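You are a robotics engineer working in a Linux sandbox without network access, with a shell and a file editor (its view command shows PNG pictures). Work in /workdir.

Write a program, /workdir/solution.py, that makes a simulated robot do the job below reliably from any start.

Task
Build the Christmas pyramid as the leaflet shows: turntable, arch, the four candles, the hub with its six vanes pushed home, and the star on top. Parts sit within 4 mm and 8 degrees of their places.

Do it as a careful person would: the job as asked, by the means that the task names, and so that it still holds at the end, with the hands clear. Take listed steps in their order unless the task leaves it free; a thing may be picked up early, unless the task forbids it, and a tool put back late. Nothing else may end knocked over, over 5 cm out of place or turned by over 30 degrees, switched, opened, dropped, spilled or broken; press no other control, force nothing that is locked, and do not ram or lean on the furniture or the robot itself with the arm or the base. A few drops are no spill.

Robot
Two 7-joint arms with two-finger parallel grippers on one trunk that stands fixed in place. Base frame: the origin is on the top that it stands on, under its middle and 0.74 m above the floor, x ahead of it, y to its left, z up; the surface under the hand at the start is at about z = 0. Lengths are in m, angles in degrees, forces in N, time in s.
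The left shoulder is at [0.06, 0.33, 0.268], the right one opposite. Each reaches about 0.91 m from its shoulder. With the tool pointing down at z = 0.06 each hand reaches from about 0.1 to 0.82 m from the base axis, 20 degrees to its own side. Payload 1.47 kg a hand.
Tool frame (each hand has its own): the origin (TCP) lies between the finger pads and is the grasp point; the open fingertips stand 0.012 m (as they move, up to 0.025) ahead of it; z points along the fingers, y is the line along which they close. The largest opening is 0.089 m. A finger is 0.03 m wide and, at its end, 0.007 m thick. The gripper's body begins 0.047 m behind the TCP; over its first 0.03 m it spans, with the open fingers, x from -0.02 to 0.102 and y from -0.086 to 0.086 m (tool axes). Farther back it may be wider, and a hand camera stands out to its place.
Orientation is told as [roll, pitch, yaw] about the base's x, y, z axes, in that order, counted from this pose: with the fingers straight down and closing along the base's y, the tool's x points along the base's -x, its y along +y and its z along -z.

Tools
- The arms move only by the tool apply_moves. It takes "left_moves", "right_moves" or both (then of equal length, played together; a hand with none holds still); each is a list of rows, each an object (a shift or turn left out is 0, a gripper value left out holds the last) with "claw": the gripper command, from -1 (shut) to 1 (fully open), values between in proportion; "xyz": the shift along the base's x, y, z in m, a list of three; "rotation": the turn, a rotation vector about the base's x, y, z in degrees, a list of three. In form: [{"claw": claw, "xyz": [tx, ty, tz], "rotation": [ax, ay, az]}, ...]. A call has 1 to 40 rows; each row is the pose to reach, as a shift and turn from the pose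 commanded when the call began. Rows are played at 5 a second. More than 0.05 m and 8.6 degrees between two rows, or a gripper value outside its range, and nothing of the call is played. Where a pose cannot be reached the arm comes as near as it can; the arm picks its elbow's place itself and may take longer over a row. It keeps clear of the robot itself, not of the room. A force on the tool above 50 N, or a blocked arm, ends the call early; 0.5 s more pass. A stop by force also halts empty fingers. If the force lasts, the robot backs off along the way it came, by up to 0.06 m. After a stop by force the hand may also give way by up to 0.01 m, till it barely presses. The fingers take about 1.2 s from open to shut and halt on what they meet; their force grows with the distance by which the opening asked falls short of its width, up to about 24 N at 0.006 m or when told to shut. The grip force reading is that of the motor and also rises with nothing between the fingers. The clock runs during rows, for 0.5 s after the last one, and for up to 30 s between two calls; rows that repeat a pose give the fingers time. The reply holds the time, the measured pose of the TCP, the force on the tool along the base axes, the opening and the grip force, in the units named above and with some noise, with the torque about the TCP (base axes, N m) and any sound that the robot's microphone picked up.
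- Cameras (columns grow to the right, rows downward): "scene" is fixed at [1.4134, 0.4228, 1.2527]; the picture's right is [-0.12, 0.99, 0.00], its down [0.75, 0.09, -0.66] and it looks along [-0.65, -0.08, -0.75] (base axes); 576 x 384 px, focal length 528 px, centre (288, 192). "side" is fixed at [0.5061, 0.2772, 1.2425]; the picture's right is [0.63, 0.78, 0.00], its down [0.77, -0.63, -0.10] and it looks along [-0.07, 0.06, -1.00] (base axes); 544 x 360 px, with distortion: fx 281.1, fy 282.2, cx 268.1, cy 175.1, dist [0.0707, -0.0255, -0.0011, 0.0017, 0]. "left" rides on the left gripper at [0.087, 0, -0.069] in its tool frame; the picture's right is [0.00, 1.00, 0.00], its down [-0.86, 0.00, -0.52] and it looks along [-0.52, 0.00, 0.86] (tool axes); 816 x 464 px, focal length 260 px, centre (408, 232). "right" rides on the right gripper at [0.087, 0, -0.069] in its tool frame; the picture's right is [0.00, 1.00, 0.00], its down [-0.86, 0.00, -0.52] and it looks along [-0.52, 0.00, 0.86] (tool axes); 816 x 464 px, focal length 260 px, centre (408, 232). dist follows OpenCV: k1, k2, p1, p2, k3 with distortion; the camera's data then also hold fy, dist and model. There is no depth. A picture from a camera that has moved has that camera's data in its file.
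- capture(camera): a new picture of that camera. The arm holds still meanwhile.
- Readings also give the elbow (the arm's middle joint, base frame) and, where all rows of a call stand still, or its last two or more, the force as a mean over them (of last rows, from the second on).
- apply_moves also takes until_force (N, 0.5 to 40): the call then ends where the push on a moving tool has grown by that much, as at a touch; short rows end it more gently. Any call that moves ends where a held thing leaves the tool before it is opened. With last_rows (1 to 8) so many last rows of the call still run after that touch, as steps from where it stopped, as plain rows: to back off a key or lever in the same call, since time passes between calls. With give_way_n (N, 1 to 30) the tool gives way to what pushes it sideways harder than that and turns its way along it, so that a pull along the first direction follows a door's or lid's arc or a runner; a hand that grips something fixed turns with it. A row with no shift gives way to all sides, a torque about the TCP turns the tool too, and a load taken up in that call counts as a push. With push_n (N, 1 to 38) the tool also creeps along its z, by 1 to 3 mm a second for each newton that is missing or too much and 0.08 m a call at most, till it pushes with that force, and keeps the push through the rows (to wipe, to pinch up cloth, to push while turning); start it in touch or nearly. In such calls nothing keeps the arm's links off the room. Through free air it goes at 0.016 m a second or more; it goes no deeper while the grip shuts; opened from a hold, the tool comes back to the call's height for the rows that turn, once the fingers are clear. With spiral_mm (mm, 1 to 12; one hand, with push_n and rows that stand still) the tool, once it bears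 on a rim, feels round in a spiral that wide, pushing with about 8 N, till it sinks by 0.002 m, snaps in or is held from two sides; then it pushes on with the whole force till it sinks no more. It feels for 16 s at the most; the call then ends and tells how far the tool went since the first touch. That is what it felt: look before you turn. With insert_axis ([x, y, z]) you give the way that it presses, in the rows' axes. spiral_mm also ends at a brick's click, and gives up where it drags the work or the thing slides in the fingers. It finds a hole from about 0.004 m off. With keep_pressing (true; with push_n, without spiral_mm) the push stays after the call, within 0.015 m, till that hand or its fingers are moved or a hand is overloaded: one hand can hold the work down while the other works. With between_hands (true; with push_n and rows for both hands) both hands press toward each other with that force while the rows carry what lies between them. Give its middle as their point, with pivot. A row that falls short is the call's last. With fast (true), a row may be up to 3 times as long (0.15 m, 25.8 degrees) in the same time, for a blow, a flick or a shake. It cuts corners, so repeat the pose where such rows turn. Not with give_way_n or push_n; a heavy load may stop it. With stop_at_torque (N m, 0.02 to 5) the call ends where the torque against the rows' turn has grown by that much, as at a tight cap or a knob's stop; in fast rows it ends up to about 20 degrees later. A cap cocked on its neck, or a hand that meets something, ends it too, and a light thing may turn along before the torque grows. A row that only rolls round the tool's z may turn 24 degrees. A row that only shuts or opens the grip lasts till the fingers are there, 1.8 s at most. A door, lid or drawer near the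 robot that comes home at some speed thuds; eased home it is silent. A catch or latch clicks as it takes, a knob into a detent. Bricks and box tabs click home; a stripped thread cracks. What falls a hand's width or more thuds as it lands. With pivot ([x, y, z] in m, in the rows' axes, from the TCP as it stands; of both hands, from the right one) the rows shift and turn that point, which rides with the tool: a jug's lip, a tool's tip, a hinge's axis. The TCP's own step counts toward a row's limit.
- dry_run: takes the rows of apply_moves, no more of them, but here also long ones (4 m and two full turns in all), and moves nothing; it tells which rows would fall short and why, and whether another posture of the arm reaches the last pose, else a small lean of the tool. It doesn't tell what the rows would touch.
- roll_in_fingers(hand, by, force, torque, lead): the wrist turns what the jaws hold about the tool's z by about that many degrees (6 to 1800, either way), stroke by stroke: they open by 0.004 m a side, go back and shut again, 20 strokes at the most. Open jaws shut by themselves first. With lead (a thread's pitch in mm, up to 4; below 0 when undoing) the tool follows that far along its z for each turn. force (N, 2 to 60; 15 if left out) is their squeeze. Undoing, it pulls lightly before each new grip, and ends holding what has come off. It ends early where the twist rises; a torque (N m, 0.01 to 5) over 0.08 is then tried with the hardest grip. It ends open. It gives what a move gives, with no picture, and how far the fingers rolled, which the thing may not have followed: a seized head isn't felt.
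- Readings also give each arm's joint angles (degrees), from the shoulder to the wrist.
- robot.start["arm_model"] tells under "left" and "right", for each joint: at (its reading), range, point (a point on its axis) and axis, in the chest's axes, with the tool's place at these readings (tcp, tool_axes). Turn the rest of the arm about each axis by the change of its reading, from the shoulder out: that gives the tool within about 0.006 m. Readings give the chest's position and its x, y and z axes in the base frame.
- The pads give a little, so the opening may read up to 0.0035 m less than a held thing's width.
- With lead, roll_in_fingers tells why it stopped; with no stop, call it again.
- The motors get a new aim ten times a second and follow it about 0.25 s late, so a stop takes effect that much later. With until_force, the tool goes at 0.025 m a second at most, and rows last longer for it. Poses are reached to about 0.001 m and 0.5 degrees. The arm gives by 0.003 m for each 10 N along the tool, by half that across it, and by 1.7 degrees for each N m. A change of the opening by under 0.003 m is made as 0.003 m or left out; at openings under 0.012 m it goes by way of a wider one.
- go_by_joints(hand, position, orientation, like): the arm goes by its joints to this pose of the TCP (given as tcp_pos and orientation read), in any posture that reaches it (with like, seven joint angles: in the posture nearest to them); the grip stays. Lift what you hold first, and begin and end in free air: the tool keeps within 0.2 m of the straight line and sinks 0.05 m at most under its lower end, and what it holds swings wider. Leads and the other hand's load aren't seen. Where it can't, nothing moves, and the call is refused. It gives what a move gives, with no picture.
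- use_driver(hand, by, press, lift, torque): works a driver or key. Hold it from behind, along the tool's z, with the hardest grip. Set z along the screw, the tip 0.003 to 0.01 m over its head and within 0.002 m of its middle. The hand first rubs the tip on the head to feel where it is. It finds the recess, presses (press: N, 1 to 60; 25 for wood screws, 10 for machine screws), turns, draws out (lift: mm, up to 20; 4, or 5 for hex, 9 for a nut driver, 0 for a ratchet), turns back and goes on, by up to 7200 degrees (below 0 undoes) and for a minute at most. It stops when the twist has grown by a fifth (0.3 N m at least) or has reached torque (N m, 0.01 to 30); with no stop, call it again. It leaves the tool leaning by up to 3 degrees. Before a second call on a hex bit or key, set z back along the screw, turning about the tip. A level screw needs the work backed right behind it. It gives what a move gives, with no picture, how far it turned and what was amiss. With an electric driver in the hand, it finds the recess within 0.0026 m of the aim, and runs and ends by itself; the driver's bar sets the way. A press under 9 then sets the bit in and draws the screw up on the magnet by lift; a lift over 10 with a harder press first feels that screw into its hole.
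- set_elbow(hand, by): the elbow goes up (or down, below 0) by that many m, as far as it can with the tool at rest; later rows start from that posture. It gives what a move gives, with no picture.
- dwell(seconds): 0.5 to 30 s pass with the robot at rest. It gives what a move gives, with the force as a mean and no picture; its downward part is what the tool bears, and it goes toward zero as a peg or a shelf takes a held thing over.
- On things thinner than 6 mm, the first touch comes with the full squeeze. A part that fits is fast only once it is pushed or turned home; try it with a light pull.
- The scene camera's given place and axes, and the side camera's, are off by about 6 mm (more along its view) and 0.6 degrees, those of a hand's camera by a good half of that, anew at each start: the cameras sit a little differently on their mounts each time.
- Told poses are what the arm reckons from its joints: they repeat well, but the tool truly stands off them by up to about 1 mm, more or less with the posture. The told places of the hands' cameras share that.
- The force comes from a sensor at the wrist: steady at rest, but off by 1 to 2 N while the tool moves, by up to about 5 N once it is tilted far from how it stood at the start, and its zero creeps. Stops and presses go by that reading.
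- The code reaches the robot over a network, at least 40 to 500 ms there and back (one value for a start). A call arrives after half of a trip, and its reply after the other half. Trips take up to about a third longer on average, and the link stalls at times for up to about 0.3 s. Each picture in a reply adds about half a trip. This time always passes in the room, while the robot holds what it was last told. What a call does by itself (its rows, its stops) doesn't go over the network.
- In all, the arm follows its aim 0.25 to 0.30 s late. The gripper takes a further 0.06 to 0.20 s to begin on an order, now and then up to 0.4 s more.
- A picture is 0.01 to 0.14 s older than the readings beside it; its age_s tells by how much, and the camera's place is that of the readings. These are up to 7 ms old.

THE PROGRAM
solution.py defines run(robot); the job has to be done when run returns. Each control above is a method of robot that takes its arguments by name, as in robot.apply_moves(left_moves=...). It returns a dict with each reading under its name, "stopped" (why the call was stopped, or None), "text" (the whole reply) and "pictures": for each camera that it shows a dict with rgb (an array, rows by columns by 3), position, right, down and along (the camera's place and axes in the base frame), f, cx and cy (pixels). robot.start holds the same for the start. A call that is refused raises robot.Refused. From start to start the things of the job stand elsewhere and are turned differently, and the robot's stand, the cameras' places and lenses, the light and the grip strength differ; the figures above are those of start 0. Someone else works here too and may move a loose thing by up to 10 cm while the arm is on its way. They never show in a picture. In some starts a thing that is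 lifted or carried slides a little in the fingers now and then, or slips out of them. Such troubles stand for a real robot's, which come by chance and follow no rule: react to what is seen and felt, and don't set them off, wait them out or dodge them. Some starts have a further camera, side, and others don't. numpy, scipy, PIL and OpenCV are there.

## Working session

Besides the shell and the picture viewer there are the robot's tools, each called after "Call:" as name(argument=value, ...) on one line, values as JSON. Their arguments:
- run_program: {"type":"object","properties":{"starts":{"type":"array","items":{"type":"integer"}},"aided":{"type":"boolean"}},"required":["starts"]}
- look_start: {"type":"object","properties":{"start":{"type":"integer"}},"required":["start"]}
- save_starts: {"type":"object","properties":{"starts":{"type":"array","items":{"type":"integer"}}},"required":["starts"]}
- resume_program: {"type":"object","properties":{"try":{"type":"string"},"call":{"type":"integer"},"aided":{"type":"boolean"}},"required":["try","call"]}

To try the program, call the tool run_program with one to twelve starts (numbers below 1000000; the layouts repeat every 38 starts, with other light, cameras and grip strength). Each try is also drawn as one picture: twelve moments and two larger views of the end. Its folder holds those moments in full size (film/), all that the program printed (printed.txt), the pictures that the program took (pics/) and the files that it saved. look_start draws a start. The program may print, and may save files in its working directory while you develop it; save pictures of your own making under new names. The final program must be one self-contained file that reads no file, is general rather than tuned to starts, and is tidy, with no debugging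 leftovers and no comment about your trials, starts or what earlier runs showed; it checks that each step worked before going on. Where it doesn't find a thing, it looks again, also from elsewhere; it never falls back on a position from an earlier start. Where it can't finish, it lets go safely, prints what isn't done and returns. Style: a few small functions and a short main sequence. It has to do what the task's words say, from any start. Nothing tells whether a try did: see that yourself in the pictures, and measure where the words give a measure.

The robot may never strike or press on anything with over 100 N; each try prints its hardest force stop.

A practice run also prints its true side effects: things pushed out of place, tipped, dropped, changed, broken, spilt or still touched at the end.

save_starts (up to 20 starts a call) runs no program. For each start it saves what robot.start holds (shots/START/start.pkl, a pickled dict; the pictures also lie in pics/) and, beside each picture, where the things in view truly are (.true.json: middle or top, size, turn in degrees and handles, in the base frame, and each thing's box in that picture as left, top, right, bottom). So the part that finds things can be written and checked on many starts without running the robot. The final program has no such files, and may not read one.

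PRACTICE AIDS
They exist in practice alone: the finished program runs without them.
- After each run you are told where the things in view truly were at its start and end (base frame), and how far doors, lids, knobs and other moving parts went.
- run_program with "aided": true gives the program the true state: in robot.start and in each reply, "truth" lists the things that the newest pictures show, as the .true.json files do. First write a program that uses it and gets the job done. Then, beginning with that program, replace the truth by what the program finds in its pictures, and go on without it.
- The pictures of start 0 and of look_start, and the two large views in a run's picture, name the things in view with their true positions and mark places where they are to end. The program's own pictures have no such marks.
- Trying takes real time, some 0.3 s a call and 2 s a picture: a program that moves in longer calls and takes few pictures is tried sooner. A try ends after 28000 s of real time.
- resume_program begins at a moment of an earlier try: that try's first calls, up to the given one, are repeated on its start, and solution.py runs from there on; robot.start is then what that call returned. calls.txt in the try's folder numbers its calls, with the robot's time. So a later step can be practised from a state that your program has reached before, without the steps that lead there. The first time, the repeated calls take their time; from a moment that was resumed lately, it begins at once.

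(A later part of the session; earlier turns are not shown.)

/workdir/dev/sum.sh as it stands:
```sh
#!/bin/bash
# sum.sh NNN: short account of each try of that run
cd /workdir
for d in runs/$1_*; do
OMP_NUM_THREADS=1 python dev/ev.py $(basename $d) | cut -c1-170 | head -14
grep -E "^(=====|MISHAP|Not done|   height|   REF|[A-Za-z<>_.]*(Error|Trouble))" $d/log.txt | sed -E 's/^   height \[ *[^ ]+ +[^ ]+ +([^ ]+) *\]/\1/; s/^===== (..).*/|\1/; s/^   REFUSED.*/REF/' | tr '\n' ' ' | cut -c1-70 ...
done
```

Call:
run_program(starts=[202,205,137,116,211,212,214,218], aided=true)

```text
start 202: the program ran to its end; ended at 751 s after 404 calls; force stops 0; side effects: none; picture: runs/024_start202/film.png
truly, at the start (base frame, m): pyramid turntable middle [0.251, 0.068, 0.11], turned -108.0 degrees; pyramid arch middle [0.153, 0.086, 0.094], turned 54.0 degrees; pyramid hub middle [0.464, 0.053, 0.019], turned 28.0 degrees; pyramid star middle [0.127, 0.158, 0.026], turned 136.0 degrees; pyramid vane middle [0.67, 0.253, 0.055], turned -19.0 degrees; pyramid vane middle [0.689, 0.31, 0.055], turned -19.0 degrees; pyramid vane middle [0.708, 0.366, 0.055], turned -19.0 degrees; pyramid vane middle [0.622, 0.269, 0.055], turned -19.0 degrees; pyramid vane middle [0.642, 0.326, 0.055], turned -19.0 degrees; pyramid vane middle [0.661, 0.383, 0.055], turned -19.0 degrees; pyramid candle middle [0.545, 0.413, 0.049], turned 58.0 degrees; pyramid candle middle [0.567, 0.448, 0.049], turned 58.0 degrees; pyramid candle middle [0.59, 0.484, 0.049], turned 58.0 degrees; pyramid candle middle [0.612, 0.519, 0.049], turned 58.0 degrees; leaflet middle [0.369, 0.653, 0.133], turned 61.0 degrees; pyramid base middle [0.4, 0.237, 0.019], turned 45.0 degrees
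truly, at the end (base frame, m): pyramid turntable middle [0.4, 0.237, 0.12], turned -102.0 degrees; pyramid arch middle [0.4, 0.237, 0.102], turned 45.0 degrees; pyramid hub middle [0.4, 0.237, 0.217], turned 15.0 degrees; pyramid star middle [0.4, 0.236, 0.25], turned 75.0 degrees; pyramid vane middle [0.414, 0.291, 0.212], turned 75.0 degrees; pyramid vane middle [0.36, 0.277, 0.212], turned 135.0 degrees; pyramid vane middle [0.345, 0.222, 0.212], turned -165.0 degrees; pyramid vane middle [0.385, 0.182, 0.212], turned -105.0 degrees; pyramid vane middle [0.44, 0.196, 0.212], turned -45.0 degrees; pyramid vane middle [0.454, 0.251, 0.212], turned 15.0 degrees; pyramid candle middle [0.4, 0.156, 0.057], turned -135.0 degrees; pyramid candle middle [0.319, 0.237, 0.057], turned 165.0 degrees; pyramid candle middle [0.48, 0.237, 0.057], turned -75.0 degrees; pyramid candle middle [0.4, 0.318, 0.057], turned 121.0 degrees; leaflet middle [0.369, 0.653, 0.133], turned 61.0 degrees

start 205: the program ran to its end; ended at 878 s after 429 calls; force stops 0; side effects: none; picture: runs/024_start205/film.png
truly, at the start (base frame, m): pyramid turntable middle [0.101, 0.138, 0.098], turned 69.0 degrees; pyramid arch middle [0.174, 0.103, 0.094], turned 53.0 degrees; pyramid hub middle [0.348, -0.05, 0.019], turned 40.0 degrees; pyramid star middle [0.263, -0.115, 0.026], turned -145.0 degrees; pyramid vane middle [0.68, 0.307, 0.055], turned -20.0 degrees; pyramid vane middle [0.7, 0.363, 0.055], turned -20.0 degrees; pyramid vane middle [0.721, 0.42, 0.055], turned -20.0 degrees; pyramid vane middle [0.633, 0.324, 0.055], turned -20.0 degrees; pyramid vane middle [0.653, 0.38, 0.055], turned -20.0 degrees; pyramid vane middle [0.674, 0.437, 0.055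], turned -20.0 degrees; pyramid candle middle [0.512, 0.401, 0.049], turned 57.0 degrees; pyramid candle middle [0.535, 0.436, 0.049], turned 57.0 degrees; pyramid candle middle [0.559, 0.471, 0.049], turned 57.0 degrees; pyramid candle middle [0.582, 0.506, 0.049], turned 57.0 degrees; pyramid base middle [0.4, 0.237, 0.019], turned 45.0 degrees; leaflet middle [0.478, 0.677, 0.133], turned 54.0 degrees
truly, at the end (base frame, m): pyramid turntable middle [0.4, 0.237, 0.12], turned 135.0 degrees; pyramid arch middle [0.4, 0.237, 0.102], turned 45.0 degrees; pyramid hub middle [0.4, 0.237, 0.217], turned 15.0 degrees; pyramid star middle [0.399, 0.237, 0.25], turned -105.0 degrees; pyramid vane middle [0.454, 0.251, 0.212], turned 14.0 degrees; pyramid vane middle [0.439, 0.197, 0.212], turned -46.0 degrees; pyramid vane middle [0.385, 0.183, 0.212], turned -106.0 degrees; pyramid vane middle [0.345, 0.222, 0.212], turned -166.0 degrees; pyramid vane middle [0.36, 0.277, 0.212], turned 134.0 degrees; pyramid vane middle [0.415, 0.291, 0.212], turned 74.0 degrees; pyramid candle middle [0.4, 0.155, 0.057], turned -45.0 degrees; pyramid candle middle [0.318, 0.237, 0.057], turned 164.0 degrees; pyramid candle middle [0.48, 0.237, 0.057], turned -75.0 degrees; pyramid candle middle [0.399, 0.318, 0.057], turned -168.0 degrees; leaflet middle [0.473, 0.68, 0.133], turned 53.0 degrees

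start 137: the program ran to its end; ended at 858 s after 468 calls; force stops 0; side effects: pyramid hub is still touched; pyramid vane is still touched; picture: runs/024_start137/film.png
truly, at the start (base frame, m): pyramid turntable middle [0.123, 0.189, 0.098], turned 58.0 degrees; pyramid arch middle [0.141, 0.071, 0.094], turned 45.0 degrees; pyramid hub middle [0.392, -0.016, 0.019], turned 22.0 degrees; pyramid star middle [0.29, 0.005, 0.026], turned -144.0 degrees; pyramid vane middle [0.612, 0.213, 0.055], turned -54.0 degrees; pyramid vane middle [0.66, 0.248, 0.055], turned -54.0 degrees; pyramid vane middle [0.709, 0.283, 0.055], turned -54.0 degrees; pyramid vane middle [0.582, 0.253, 0.055], turned -54.0 degrees; pyramid vane middle [0.631, 0.288, 0.055], turned -54.0 degrees; pyramid vane middle [0.679, 0.324, 0.055], turned -54.0 degrees; pyramid candle middle [0.529, 0.379, 0.049], turned 44.0 degrees; pyramid candle middle [0.559, 0.409, 0.049], turned 44.0 degrees; pyramid candle middle [0.589, 0.438, 0.049], turned 44.0 degrees; pyramid candle middle [0.619, 0.468, 0.049], turned 44.0 degrees; leaflet middle [0.367, 0.516, 0.133], turned 46.0 degrees; candle block middle [0.574, 0.423, 0.012], turned 44.0 degrees
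truly, at the end (base frame, m): pyramid turntable middle [0.377, 0.194, 0.12], turned 176.0 degrees; pyramid arch middle [0.376, 0.195, 0.103], turned 48.0 degrees; pyramid hub middle [0.383, 0.191, 0.218], turned -24.0 degrees; pyramid star middle [0.29, 0.005, 0.026], turned -144.0 degrees; pyramid vane middle [0.429, 0.224, 0.208], turned 35.0 degrees; pyramid vane middle [0.377, 0.247, 0.212], turned 96.0 degrees; pyramid vane middle [0.332, 0.214, 0.216], turned 156.0 degrees; pyramid vane middle [0.338, 0.158, 0.216], turned -144.0 degrees; pyramid vane middle [0.389, 0.135, 0.212], turned -84.0 degrees; pyramid vane middle [0.434, 0.168, 0.208], turned -24.0 degrees; pyramid candle middle [0.376, 0.116, 0.057], turned -31.0 degrees; pyramid candle middle [0.291, 0.193, 0.057], turned 168.0 degrees; pyramid candle middle [0.453, 0.201, 0.057], turned -72.0 degrees; pyramid candle middle [0.368, 0.277, 0.057], turned 168.0 degrees; pyramid base middle [0.372, 0.197, 0.019], turned 48.0 degrees; vane rack middle [0.645, 0.269, 0.013], turned 36.0 degrees

start 116: the program ran to its end; ended at 671 s after 389 calls; force stops 0; side effects: none; picture: runs/024_start116/film.png
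truly, at the start (base frame, m): pyramid turntable middle [0.554, 0.129, 0.098], turned -53.0 degrees; pyramid arch middle [0.141, 0.098, 0.094], turned 53.0 degrees; pyramid hub middle [0.412, 0.026, 0.019], turned 29.0 degrees; pyramid star middle [0.236, -0.185, 0.026], turned 44.0 degrees; pyramid vane middle [0.679, 0.304, 0.055], turned -19.0 degrees; pyramid vane middle [0.699, 0.361, 0.055], turned -19.0 degrees; pyramid vane middle [0.719, 0.418, 0.055], turned -19.0 degrees; pyramid vane middle [0.632, 0.321, 0.055], turned -19.0 degrees; pyramid vane middle [0.652, 0.378, 0.055], turned -19.0 degrees; pyramid vane middle [0.672, 0.434, 0.055], turned -19.0 degrees; pyramid candle middle [0.495, 0.398, 0.049], turned 45.0 degrees; pyramid candle middle [0.525, 0.427, 0.049], turned 45.0 degrees; pyramid candle middle [0.555, 0.456, 0.049], turned 45.0 degrees; pyramid candle middle [0.585, 0.486, 0.049], turned 45.0 degrees; leaflet middle [0.54, 0.681, 0.133], turned 53.0 degrees; candle block middle [0.54, 0.442, 0.012], turned 45.0 degrees
truly, at the end (base frame, m): pyramid turntable middle [0.399, 0.237, 0.12], turned -41.0 degrees; pyramid arch middle [0.399, 0.237, 0.102], turned 45.0 degrees; pyramid hub middle [0.4, 0.237, 0.217], turned 50.0 degrees; pyramid star middle [0.4, 0.237, 0.25], turned 49.0 degrees; pyramid vane middle [0.436, 0.279, 0.212], turned 49.0 degrees; pyramid vane middle [0.381, 0.29, 0.212], turned 109.0 degrees; pyramid vane middle [0.344, 0.247, 0.212], turned 169.0 degrees; pyramid vane middle [0.363, 0.194, 0.212], turned -131.0 degrees; pyramid vane middle [0.418, 0.183, 0.212], turned -71.0 degrees; pyramid vane middle [0.455, 0.226, 0.212], turned -11.0 degrees; pyramid candle middle [0.399, 0.318, 0.057], turned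 105.0 degrees; pyramid candle middle [0.481, 0.237, 0.057], turned -75.0 degrees; pyramid candle middle [0.318, 0.236, 0.057], turned 165.0 degrees; pyramid candle middle [0.4, 0.156, 0.057], turned -165.0 degrees; leaflet middle [0.54, 0.681, 0.133], turned 53.0 degrees; candle block middle [0.54, 0.442, 0.012], turned 45.0 degrees

start 211: the program ran to its end; ended at 741 s after 414 calls; force stops 0; side effects: none; picture: runs/024_start211/film.png
truly, at the start (base frame, m): pyramid turntable middle [0.221, 0.109, 0.11], turned -142.0 degrees; pyramid arch middle [0.155, 0.175, 0.094], turned 15.0 degrees; pyramid hub middle [0.332, 0.0, 0.019], turned 14.0 degrees; pyramid star middle [0.238, -0.073, 0.026], turned 117.0 degrees; pyramid vane middle [0.685, 0.296, 0.055], turned -31.0 degrees; pyramid vane middle [0.716, 0.348, 0.055], turned -31.0 degrees; pyramid vane middle [0.748, 0.399, 0.055], turned -31.0 degrees; pyramid vane middle [0.643, 0.322, 0.055], turned -31.0 degrees; pyramid vane middle [0.674, 0.373, 0.055], turned -31.0 degrees; pyramid vane middle [0.705, 0.425, 0.055], turned -31.0 degrees; pyramid candle middle [0.435, 0.414, 0.049], turned 70.0 degrees; pyramid candle middle [0.45, 0.454, 0.049], turned 70.0 degrees; pyramid candle middle [0.465, 0.493, 0.049], turned 70.0 degrees; pyramid candle middle [0.479, 0.533, 0.049], turned 70.0 degrees; leaflet middle [0.283, 0.652, 0.133], turned 38.0 degrees; pyramid base middle [0.4, 0.237, 0.019], turned 45.0 degrees
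truly, at the end (base frame, m): pyramid turntable middle [0.4, 0.237, 0.12], turned -130.0 degrees; pyramid arch middle [0.4, 0.237, 0.102], turned 45.0 degrees; pyramid hub middle [0.4, 0.237, 0.217], turned 21.0 degrees; pyramid star middle [0.4, 0.237, 0.25], turned -159.0 degrees; pyramid vane middle [0.453, 0.257, 0.212], turned 20.0 degrees; pyramid vane middle [0.444, 0.2, 0.212], turned -40.0 degrees; pyramid vane middle [0.39, 0.181, 0.212], turned -100.0 degrees; pyramid vane middle [0.347, 0.217, 0.212], turned -160.0 degrees; pyramid vane middle [0.357, 0.273, 0.212], turned 140.0 degrees; pyramid vane middle [0.409, 0.292, 0.212], turned 80.0 degrees; pyramid candle middle [0.399, 0.318, 0.057], turned -165.0 degrees; pyramid candle middle [0.481, 0.237, 0.057], turned -75.0 degrees; pyramid candle middle [0.318, 0.237, 0.057], turned 165.0 degrees; pyramid candle middle [0.399, 0.156, 0.057], turned 105.0 degrees; leaflet middle [0.283, 0.652, 0.133], turned 38.0 degrees; candle block middle [0.457, 0.474, 0.012], turned 70.0 degrees

start 212: the program ran to its end; ended at 807 s after 423 calls; force stops 0; side effects: none; picture: runs/024_start212/film.png
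truly, at the start (base frame, m): pyramid turntable middle [0.105, 0.16, 0.098], turned 28.0 degrees; pyramid arch middle [0.156, 0.063, 0.094], turned 54.0 degrees; pyramid hub middle [0.416, 0.014, 0.019], turned 37.0 degrees; pyramid star middle [0.274, -0.169, 0.026], turned 101.0 degrees; pyramid vane middle [0.617, 0.332, 0.055], turned -54.0 degrees; pyramid vane middle [0.666, 0.368, 0.055], turned -54.0 degrees; pyramid vane middle [0.714, 0.403, 0.055], turned -54.0 degrees; pyramid vane middle [0.588, 0.373, 0.055], turned -54.0 degrees; pyramid vane middle [0.636, 0.408, 0.055], turned -54.0 degrees; pyramid vane middle [0.685, 0.443, 0.055], turned -54.0 degrees; pyramid candle middle [0.449, 0.391, 0.049], turned 35.0 degrees; pyramid candle middle [0.484, 0.414, 0.049], turned 35.0 degrees; pyramid candle middle [0.518, 0.438, 0.049], turned 35.0 degrees; pyramid candle middle [0.553, 0.462, 0.049], turned 35.0 degrees; leaflet middle [0.426, 0.635, 0.133], turned 46.0 degrees; candle block middle [0.501, 0.426, 0.012], turned 35.0 degrees
truly, at the end (base frame, m): pyramid turntable middle [0.399, 0.237, 0.12], turned 136.0 degrees; pyramid arch middle [0.399, 0.237, 0.102], turned 45.0 degrees; pyramid hub middle [0.399, 0.237, 0.217], turned 15.0 degrees; pyramid star middle [0.399, 0.237, 0.25], turned 135.0 degrees; pyramid vane middle [0.454, 0.251, 0.212], turned 15.0 degrees; pyramid vane middle [0.439, 0.197, 0.212], turned -45.0 degrees; pyramid vane middle [0.385, 0.182, 0.212], turned -105.0 degrees; pyramid vane middle [0.345, 0.222, 0.212], turned -165.0 degrees; pyramid vane middle [0.359, 0.277, 0.212], turned 135.0 degrees; pyramid vane middle [0.414, 0.291, 0.212], turned 75.0 degrees; pyramid candle middle [0.399, 0.318, 0.057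], turned -165.0 degrees; pyramid candle middle [0.481, 0.237, 0.057], turned -165.0 degrees; pyramid candle middle [0.318, 0.237, 0.057], turned 168.0 degrees; pyramid candle middle [0.399, 0.156, 0.057], turned 105.0 degrees; leaflet middle [0.426, 0.635, 0.133], turned 46.0 degrees; candle block middle [0.501, 0.426, 0.012], turned 35.0 degrees

start 214: the program ran to its end; ended at 176 s after 75 calls; force stops 0; side effects: none; picture: runs/024_start214/film.png
truly, at the start (base frame, m): pyramid turntable middle [0.116, 0.175, 0.098], turned 52.0 degrees; pyramid arch middle [0.235, 0.109, 0.094], turned 43.0 degrees; pyramid hub middle [0.363, -0.049, 0.019], turned 33.0 degrees; pyramid star middle [0.057, 0.07, 0.026], turned 91.0 degrees; pyramid vane middle [0.65, 0.28, 0.055], turned -43.0 degrees; pyramid vane middle [0.691, 0.323, 0.055], turned -43.0 degrees; pyramid vane middle [0.733, 0.367, 0.055], turned -43.0 degrees; pyramid vane middle [0.614, 0.314, 0.055], turned -43.0 degrees; pyramid vane middle [0.655, 0.358, 0.055], turned -43.0 degrees; pyramid vane middle [0.696, 0.401, 0.055], turned -43.0 degrees; pyramid candle middle [0.471, 0.373, 0.049], turned 67.0 degrees; pyramid candle middle [0.488, 0.411, 0.049], turned 67.0 degrees; pyramid candle middle [0.504, 0.45, 0.049], turned 67.0 degrees; pyramid candle middle [0.521, 0.489, 0.049], turned 67.0 degrees; leaflet middle [0.41, 0.723, 0.133], turned 34.0 degrees; candle block middle [0.496, 0.431, 0.012], turned 67.0 degrees
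truly, at the end (base frame, m): pyramid turntable middle [0.086, 0.14, 0.09], turned 55.0 degrees; pyramid arch middle [0.235, 0.109, 0.094], turned 43.0 degrees; pyramid hub middle [0.363, -0.049, 0.019], turned 33.0 degrees; pyramid star middle [0.057, 0.07, 0.026], turned 91.0 degrees; pyramid vane middle [0.65, 0.28, 0.055], turned -43.0 degrees; pyramid vane middle [0.691, 0.323, 0.055], turned -43.0 degrees; pyramid vane middle [0.733, 0.367, 0.055], turned -43.0 degrees; pyramid vane middle [0.614, 0.314, 0.055], turned -43.0 degrees; pyramid vane middle [0.655, 0.358, 0.055], turned -43.0 degrees; pyramid vane middle [0.696, 0.401, 0.055], turned -43.0 degrees; pyramid candle middle [0.471, 0.373, 0.049], turned 67.0 degrees; pyramid candle middle [0.488, 0.411, 0.049], turned 67.0 degrees; pyramid candle middle [0.504, 0.45, 0.049], turned 67.0 degrees; pyramid candle middle [0.521, 0.489, 0.049], turned 67.0 degrees; candle block middle [0.496, 0.431, 0.012], turned 67.0 degrees; pyramid base middle [0.4, 0.237, 0.019], turned 45.0 degrees

start 218: the program ran to its end; ended at 754 s after 414 calls; force stops 0; side effects: none; picture: runs/024_start218/film.png
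truly, at the start (base frame, m): pyramid turntable middle [0.289, -0.118, 0.098], turned 140.0 degrees; pyramid arch middle [0.133, 0.198, 0.094], turned 47.0 degrees; pyramid hub middle [0.259, 0.081, 0.019], turned 56.0 degrees; pyramid star middle [0.509, 0.137, 0.026], turned 55.0 degrees; pyramid vane middle [0.592, 0.284, 0.055], turned -67.0 degrees; pyramid vane middle [0.647, 0.307, 0.055], turned -67.0 degrees; pyramid vane middle [0.702, 0.33, 0.055], turned -67.0 degrees; pyramid vane middle [0.572, 0.33, 0.055], turned -67.0 degrees; pyramid vane middle [0.628, 0.353, 0.055], turned -67.0 degrees; pyramid vane middle [0.683, 0.377, 0.055], turned -67.0 degrees; pyramid candle middle [0.445, 0.446, 0.049], turned 35.0 degrees; pyramid candle middle [0.479, 0.47, 0.049], turned 35.0 degrees; pyramid candle middle [0.514, 0.494, 0.049], turned 35.0 degrees; pyramid candle middle [0.548, 0.518, 0.049], turned 35.0 degrees; leaflet middle [0.357, 0.606, 0.133], turned 37.0 degrees; candle block middle [0.497, 0.482, 0.012], turned 35.0 degrees
truly, at the end (base frame, m): pyramid turntable middle [0.4, 0.237, 0.12], turned 78.0 degrees; pyramid arch middle [0.399, 0.236, 0.102], turned 45.0 degrees; pyramid hub middle [0.4, 0.237, 0.217], turned -40.0 degrees; pyramid star middle [0.4, 0.237, 0.25], turned 81.0 degrees; pyramid vane middle [0.41, 0.292, 0.212], turned 80.0 degrees; pyramid vane middle [0.357, 0.273, 0.212], turned 140.0 degrees; pyramid vane middle [0.347, 0.218, 0.212], turned -160.0 degrees; pyramid vane middle [0.39, 0.181, 0.212], turned -100.0 degrees; pyramid vane middle [0.443, 0.2, 0.212], turned -40.0 degrees; pyramid vane middle [0.453, 0.256, 0.212], turned 20.0 degrees; pyramid candle middle [0.399, 0.155, 0.057], turned -165.0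 degrees; pyramid candle middle [0.319, 0.237, 0.057], turned 165.0 degrees; pyramid candle middle [0.48, 0.236, 0.057], turned -166.0 degrees; pyramid candle middle [0.4, 0.318, 0.057], turned -75.0 degrees; leaflet middle [0.357, 0.606, 0.133], turned 37.0 degrees; candle block middle [0.496, 0.482, 0.012], turned 35.0 degrees
```

```bash
cd /workdir; dev/sum.sh 024
```

```text
== 024_start116
  vane radii [55.3 56.3 56.9 56.7 56.9 56.1]
|tu -0.18 |ar 0.98 |ca 0.23 |ca 0.04 |ca -0.18 |ca -0.14 |hu -0.64 |va 0.64 |va 1.72 |va 0.66 |va 0.71 |va 1.01 |va 1.23 |st -0.01 

== 024_start137
  [168] hub moved [392. -16.  19.] -> [361.  32.  19.] yaw 22.0
  [216] left vane in hand [ 0.5  0.4 33.7] -> [ 1.  -0.3 36.1] tilt 112 go_by_joints tcp [475.5 344.6 320. ]
  [311] left vane in hand [ 0.1  0.  33.3] -> [-2.6 -0.5 32.9] tilt 145 apply_moves tcp [447.8 270.9 211.7]
  vane radii [56.6 56.3 55.9 55.8 56.3 55.5]
|tu -0.58 |ar 0.92 |ca -0.23 |ca -0.36 |ca 0.63 |ca 0.23 |hu MISHAP the hub is not where it was 0.02 |va REF 1.13 |va 1.17 |va 1.21 |va 1.15 |va 0.6 |va 2.52 2.56 2.5 3.01 3.36 3.7 3.04 2.92 2.97 3.36 MISHAP the vane does not go in <run_path>.Trouble: the vane does not go in <run_path>.Trouble: the left arm finds no way 

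== 024_start202
  [204] left vane in hand [ 0.  -0.2 33.4] -> [-0.8 -0.3 50.5] tilt 90 apply_moves tcp [660.2 385.1 128.4]
  [234] left vane in hand [-0.6 -0.3 34. ] -> [-1.1  0.1 45.9] tilt 90 apply_moves tcp [640.7 328.  128.9]
  [328] left vane in hand [ 0.1  0.4 33.5] -> [-1.   0.  38.9] tilt 132 go_by_joints tcp [372.6 429.8 282.9]
  [359] left vane in hand [-7.4 -0.1 31.9] -> [-12.4  -0.4  32.8] tilt 35 go_by_joints tcp [471.5 420.  196.1]
  vane radii [55.8 56.6 57.  57.  57.3 55.8]
|tu 0.05 |ar 0.11 |ca -0.05 |ca 0.38 |ca -0.45 |ca 11.62 -0.03 |hu -0.89 |va 0.85 |va 1.97 |va 0.54 |va 0.26 |va 0.68 |va 0.39 |st REF 0.23 

== 024_start205
  [70] right arch in hand [ 0.8 -0.4 84.8] -> [ 0.2 -0.7 87.3] tilt 0 go_by_joints tcp [400.6 237.6 261.3]
  [315] left vane in hand [ 1.1  0.1 34.1] -> [-4.6 -0.2 35. ] tilt 146 go_by_joints tcp [432.3 362.8 211.5]
  [344] left vane in hand [ 0.   0.3 34.4] -> [-0.9 -0.3 38.1] tilt 132 go_by_joints tcp [373.9 428.3 283.1]
  [417] leaflet moved [478. 677. 133.] -> [473. 680. 133.] yaw 53.0
  vane radii [55.8 55.9 56.  57.  56.6 56. ]
|tu REF REF REF REF REF REF MISHAP the right arm finds no way REF REF REF REF REF REF MISHAP the right arm finds no way -0.12 |ar 0.15 |ca -0.12 |ca -0.2 |ca 0. |ca 0.8 |hu -0.39 |va 1.48 |va 1.11 |va 1.3 |va 0.94 |va 0.96 |va 1.13 |st -0.46 

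== 024_start211
  vane radii [56.6 57.5 56.9 56.6 56.1 55.7]
|tu -0.17 |ar MISHAP the hand did not get to the arch -0.09 |ca -0.02 |ca 0.03 |ca -0.12 |ca -0.58 |hu 0.05 |va 1.97 |va 2.28 |va 0.8 |va 0.96 |va 1.21 |va 0.7 |st 0.12 

== 024_start212
  vane radii [56.8 56.6 56.8 56.  56.6 56. ]
|tu -0.06 |ar -0.26 |ca -0.16 |ca -0.48 |ca -0.45 |ca -0.41 |hu -0.34 |va 2.51 1.72 |va 2.92 1.63 |va 1.6 |va 1.82 |va 1.24 |va 0.99 |st -0.12 

== 024_start214
  [30] left EMPTY at [107.   41.6 392.6] go_by_joints t 61.6
  [30] turntable moved [116. 175.  98.] -> [110. 135.  95.] yaw 59.0
  [31] turntable moved [110. 135.  95.] -> [103. 149.  90.] yaw 56.0
  [33] turntable moved [103. 149.  90.] -> [ 85. 140.  90.] yaw 55.0
  vane radii None
|tu MISHAP the left arm finds no way MISHAP the left arm was stopped on its way MISHAP the turntable is not where it was <run_path>.Trouble: the turntable is not to be seen 

== 024_start218
  [218] left vane in hand [-0.  -1.3 35.4] -> [-1.   0.7 33.7] tilt 145 go_by_joints tcp [423.9 366.2 212.9]
  [251] left vane in hand [-0.3 -1.4 35.5] -> [-0.7  0.1 33.7] tilt 144 apply_moves tcp [420.3 343.3 212.7]
  [308] left vane in hand [ 0.  -1.1 34.8] -> [-0.8  1.1 32.9] tilt 145 go_by_joints tcp [424.6 364.4 213.6]
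  [341] left vane in hand [-0.5 -0.7 35.1] -> [-0.8  0.6 33.3] tilt 144 apply_moves tcp [418.6 344.8 210.8]
  vane radii [55.9 56.1 56.3 56.9 56.7 56.3]
|tu 0.32 |ar MISHAP the hand did not get to the arch REF REF MISHAP the left arm was stopped on its way 0.03 |ca -0.13 |ca -0.4 |ca -0.94 |ca 0.26 |hu 0.07 |va 0.92 |va 1.61 |va -0.06 |va 0.27 |va 0.38 |va REF 1.18 |st 0.42 
```

```bash
cd /workdir; ls; wc -l src/*.py dev/*; cat src/1_geometry.py src/2_things.py
```

```text
__pycache__
dev
pics
runs
shots
solution.py
src
start0
tmp
   189 src/1_geometry.py
    57 src/2_things.py
   206 src/3_sight.py
   270 src/4_motion.py
   132 src/5_cell.py
   252 src/6_job.py
    50 dev/base.py
    11 dev/caps.py
    91 dev/core.py
    32 dev/ev.py
    17 dev/ex1.py
    44 dev/ex2.py
    46 dev/ex3.py
    41 dev/ex4.py
    59 dev/fake.py
     9 dev/fits.py
    30 dev/kin.py
    78 dev/meas.py
     7 dev/mk.sh
    36 dev/off.py
    11 dev/p1.py
    14 dev/p2.py
    23 dev/p3.py
    13 dev/p4.py
    12 dev/p5.py
     6 dev/p6.py
    10 dev/p7.py
    16 dev/rec.py
    16 dev/sheet.py
     7 dev/sum.sh
    12 dev/survey.py
    66 dev/tail.py
     8 dev/truth.py
    94 dev/vis.py
  1965 total
"""Builds the Christmas pyramid from the parts on the table, as the leaflet shows.

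Every thing is a small solid model. It is found by its colour in the pictures of the hand cameras
and then fitted to their edges; the same models keep the arms clear. Lengths are in mm, angles in
degrees, and a pose is a 4 x 4 matrix.
"""
import contextlib
import itertools
from collections import namedtuple

import cv2
import numpy as np
from numpy.linalg import inv, norm
from scipy.ndimage import binary_opening, maximum_filter
from scipy.sparse.csgraph import dijkstra
from scipy.spatial.distance import cdist
from scipy.spatial.transform import Rotation


class Trouble(Exception):
    """A step did not work."""


class Missing(Trouble):
    """A thing is not where it was."""

    def __init__(self, thing):
        super().__init__(f"the {NAMES[thing.shape]} is not where it was")
        self.thing = thing


# ---------------------------------------------------------------- geometry

def pose(at=(0, 0, 0), turn=(0, 0, 0)):
    T = np.eye(4)
    T[:3, :3], T[:3, 3] = Rotation.from_rotvec(turn, degrees=True).as_matrix(), at
    return T


def pose_of_axes(at, axes):
    return pose(at, Rotation.from_matrix(np.transpose(axes)).as_rotvec(degrees=True))


def shift(x=0, y=0, z=0):
    return pose((x, y, z))


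def turn(x=0, y=0, z=0):
    return pose(turn=(x, y, z))


def turn_of(T):
    return Rotation.from_matrix(T[..., :3, :3]).as_rotvec(degrees=True)


def yaw_of(T):
    return np.degrees(np.arctan2(T[1, 0], T[0, 0]))


def tilt_of(T):
    return np.degrees(np.arccos(np.clip(T[2, 2], -1, 1)))


def level(T):
    """The pose set upright, if it leans only a little."""
    return shift(*T[:3, 3]) @ turn(z=yaw_of(T)) if tilt_of(T) < 10 else T


def apply(T, points):
    return np.asarray(points) @ np.swapaxes(T[..., :3, :3], -1, -2) + T[..., None, :3, 3]


def unit(v):
    return v / np.maximum(norm(v, axis=-1, keepdims=True), 1e-9)


class Frame:
    """A pose within a parent frame. With a shape it is a thing that is seen and kept clear of."""

    def __init__(self, local=np.eye(4), parent=None, shape=None):
        self.local, self.parent, self.shape = local, parent, shape

    @property
    def pose(self):
        return self.parent.pose @ self.local if self.parent else self.local

    @property
    def chain(self):
        """This frame and those that carry it."""
        return [self, *(self.parent.chain if self.parent else ())]

    @property
    def stack(self):
        """This thing and the things that it stands on."""
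        return [frame for frame in self.chain if frame.shape]

    def rides_on(self, frame):
        return frame in self.chain

    def attach(self, parent):
        self.local, self.parent = inv(parent.pose) @ self.pose, parent

    def hides(self, eye, points):
        back = inv(self.pose)
        return self.shape.hides(apply(back, [eye])[0], apply(back, points))


class Shape:
    """Convex solids, each a stack of corner loops, and marks: (loop, normal) drawn on their faces."""

    def __init__(self, solids, marks=()):
        self.solids = [np.asarray(loops, float) for loops in solids]
        edges, planes = zip(*map(self.edges_and_planes, self.solids))
        self.planes = np.vstack(planes)
        self.first = np.cumsum([0] + [len(p) for p in planes[:-1]])
        corners = np.vstack([loops.reshape(-1, 3) for loops in self.solids])
        self.centre = (corners.min(0) + corners.max(0)) / 2
        self.radius = norm(corners - self.centre, axis=1).max()
        edges = np.vstack(edges)
        middle, seam = edges[:, :2].mean(1), False
        for face, across in ((edges[:, 2], edges[:, 3]), (edges[:, 3], edges[:, 2])):
            under, over = (self.distance(middle + 0.6 * across + k * face) for k in (-0.6, 0.6))
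            seam = seam | ((under < 0) & (over > 0))
        drawn = [np.stack([loop, np.roll(loop, -1, 0), loop * 0 + n, loop * 0 + n], 1) for loop, n in marks]
        self.start, self.end, self.face1, self.face2 = np.vstack([edges[~seam], *drawn]).transpose(1, 0, 2)
        self.sharp = (self.face1 * self.face2).sum(1) < 0.6
        self.sharp[(~seam).sum():] = True

    @staticmethod
    def edges_and_planes(loops):
        """Edges as (start, end, normal, normal) and bounding planes as (normal, offset)."""
        after = np.roll(loops, -1, 1)
        sides = unit(np.cross(after[:-1] - loops[1:], after[1:] - loops[:-1]))
        caps = unit(np.cross(loops, after).sum(1))[[0, -1], None].repeat(loops.shape[1], 1)
        faces, on = np.vstack([caps[:1], sides, caps[1:]]), np.vstack([loops[:1], loops])
        faces *= np.sign(((on - loops.mean((0, 1))) * faces).sum(2))[..., None]
        around = np.stack([loops, after, faces[:-1], faces[1:]], 2)
        along = np.stack([loops[:-1], loops[1:], faces[1:-1], np.roll(faces[1:-1], 1, 1)], 2)
        planes = np.dstack([faces, (faces * on).sum(2)]).reshape(-1, 4)
        return np.vstack([around, along]).reshape(-1, 4, 3), np.unique(planes.round(5), axis=0)

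    def distance(self, points):
        """A lower bound of each point's distance from the shape, below zero inside it."""
        return np.maximum.reduceat(points @ self.planes[:, :3].T - self.planes[:, 3], self.first, 1).min(1)

    def hides(self, eye, points):
        """Which of the points have the shape between them and the eye."""
        rays = points - eye
        hidden = norm(np.cross(unit(rays), self.centre - eye), axis=1) < self.radius
        rate = rays[hidden] @ self.planes[:, :3].T + 1e-9
        cut = (self.planes[:, 3] - 0.2 - self.planes[:, :3] @ eye) / rate
        enters = np.maximum.reduceat(np.where(rate < 0, cut, 0), self.first, 1).clip(0)
        leaves = np.minimum.reduceat(np.where(rate > 0, cut, 1), self.first, 1).clip(None, 1)
        hidden[hidden] = (enters < leaves).any(1)
        return hidden


def ring(r, z, x=0, y=0, n=24):
    a = (np.arange(n) + 0.5) * 2 * np.pi / n
    return np.c_[x + r * np.cos(a), y + r * np.sin(a), np.full(n, z)]


def oblong(w, d, z, x=0, y=0):
    return np.array([(x + i * w / 2, y + j * d / 2, z) for i, j in ((1, 1), (-1, 1), (-1, -1), (1, -1))])


def lathe(profile, x=0, y=0, n=24):
    return np.array([ring(r, z, x, y, n) for r, z in profile])


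def box(w, d, z0, z1, x=0, y=0):
    return np.array([oblong(w, d, z, x, y) for z in (z0, z1)])


def slab(w, d, corner=6):
    """A board with rounded corners."""
    loops = lathe([(corner, 0), (corner, 12)], n=16)
    return loops + np.sign(loops) * (w / 2 - corner, d / 2 - corner, 0)


def plate(outline, thickness, y=0):
    """An outline in the x-z plane, given a thickness."""
    return np.array([[(x, y + side * thickness / 2, z) for x, z in outline] for side in (-1, 1)])


def mirrored(half):
    return half + [(-x, z) for x, z in reversed(half)]


# ---------------------------------------------------------------- the things, each with its foot at z = 0

UP = (0, 0, 1)
SIDES = (-1, 1)
CUPS = [(57.3 * i, 57.3 * j) for i in SIDES for j in SIDES]
COLLARS = (-63, -21, 21, 63)
HOUSINGS = [(x, 25 * j) for j in SIDES for x in (-60, 0, 60)]
SLOTS = [turn(z=a) @ shift(28, 0, 14) @ turn(x=35) @ turn(y=90) @ turn(z=-90) for a in range(0, 360, 60)]
TREES = [(31 * np.cos(a), 31 * np.sin(a)) for a in np.radians((90, 210, 330))]
BOUGHS = ([(12.4, 33), (4.7, 48)], [(9.9, 48), (3.4, 65)], [(6.9, 65), (0.3, 82)])

BASE = Shape(
    [lathe([(99.8, 1), (99.8, 12.4), (95.8, 20)], n=64), lathe([(9, 20), (9, 38)]),
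     *(box(20.4, 22.2, 20, 38, 64 * i) for i in SIDES), *(lathe([(10.85, 20), (10.85, 34)], *c) for c in CUPS)],
    [(ring(3.3, 38), UP), *((oblong(12.8, 14.8, 38, 64 * i), UP) for i in SIDES),
     *((ring(7.5, 34, *c), UP) for c in CUPS)])
TURNTABLE = Shape(
    [lathe([(46, 20), (46, 26)], n=48), lathe([(6.9, 26), (6.9, 128), (3.5, 136)]), lathe([(3, 0), (3, 20)], n=12),
     lathe([(3, 136), (3, 191.5), (1.2, 196)], n=12), *(lathe(b, *t, n=16) for t in TREES for b in BOUGHS)])
ARCH = Shape(
    [box(32, 14, 150, 164),
     *(plate([(58 * i, 0), (70 * i, 0), (70 * i, 106), (58 * i, 100.5)], 14) for i in SIDES),
     *(plate([(58 * i, 100.5), (70 * i, 106), (16 * i, 164), (16 * i, 150)], 14) for i in SIDES)],
    [(ring(3.55, 164), UP)])
CANDLE = Shape([lathe([(7, 0), (7, 66), (1.3, 74.5)])])
HUB = Shape(
    [lathe([(32.33, 0), (32.33, 26)], n=6), lathe([(2.9, 26), (2.9, 38)], n=12)],
    [(apply(slot, oblong(12.6, 3.6, 0)), slot[:3, 2]) for slot in SLOTS])
VANE = Shape([plate(mirrored([(6, 18), (21, 73.5), (14, 86)]), 3), box(12, 3, 0, 18)])
STAR = Shape(
    [lathe([(7.8, 0), (7.8, 13.5), (2, 22)]),
     *(apply(shift(z=30) @ turn(y=a), plate([(0, 0), (5.3, 7.3), (0, 21), (-5.3, 7.3)], 4)) for a in range(0, 360, 72))])
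BOARD = Shape(
    [slab(180, 130), lathe([(8, 12), (8, 30)], 0, -35), *(box(20.4, 22.2, 12, 30, 64 * i, 45) for i in SIDES)])
BLOCK = Shape([slab(170, 55), *(lathe([(11, 12), (11, 24)], x) for x in COLLARS)])
RACK = Shape([slab(190, 95, 8), *(box(20, 11, 12, 24, *h) for h in HOUSINGS)])
LEAFLET = Shape([[oblong(420, 3, 0, 0, -95), oblong(420, 3, 266, 0, 52)], box(420, 192, 0, 2)])
TRUNK = Shape(
    [lathe([(53, 0), (53, 140)], n=12), lathe([(27, 140), (27, 900)], n=12),
     *(lathe([(r, 0), (r, top)], 60, 330 * i, n=12) for i in SIDES for r, top in ((92, 115), (66, 300)))])
WALLS = np.array([(0.707, -0.707, 0, 425), (0.707, 0.707, 0, 480)])  # normal and offset

LOOKS = {  # the turn after which it looks the same, and its colour at some heights
    BASE: (180, {16: "wood"}), TURNTABLE: (120, {24: "wood", 36: "fir", 52: "fir"}), HUB: (60, {8: "red", 22: "red"}),
    STAR: (180, {4: "wood", 12: "wood", 30: "wood"}), BOARD: (360, {10: "wood"}), BLOCK: (180, {10: "wood"}),
    RACK: (180, {10: "wood"}), LEAFLET: (360, {1: "white"})}
NAMES = {BASE: "base", TURNTABLE: "turntable", ARCH: "arch", CANDLE: "candle", HUB: "hub", VANE: "vane", STAR: "star",
         BOARD: "parts board", BLOCK: "candle block", RACK: "vane rack", LEAFLET: "leaflet"}

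# How a part is handled: its width and the opening for it, the height and the turns of the grip,
# the turn between equal seatings, how deep it goes into its seat and with what push (N).
Kind = namedtuple("Kind", "width opening height yaws seat_turn depth push")
ANY = range(0, 360, 30)
KINDS = {TURNTABLE: Kind(6, 45, 165, ANY, 30, 16, 3), ARCH: Kind(14, 45, 158, (0, 180), 180, 48, 5),
         CANDLE: Kind(14, 36, 55, ANY, 30, 14, 5), HUB: Kind(56, 76, 17, ANY[1::2], 30, 20, 3),
         VANE: Kind(3, 25, 68, (0, 180), 180, 15, 8), STAR: Kind(4, 30, 44.5, (0, 180), 60, 12, 3)}
```

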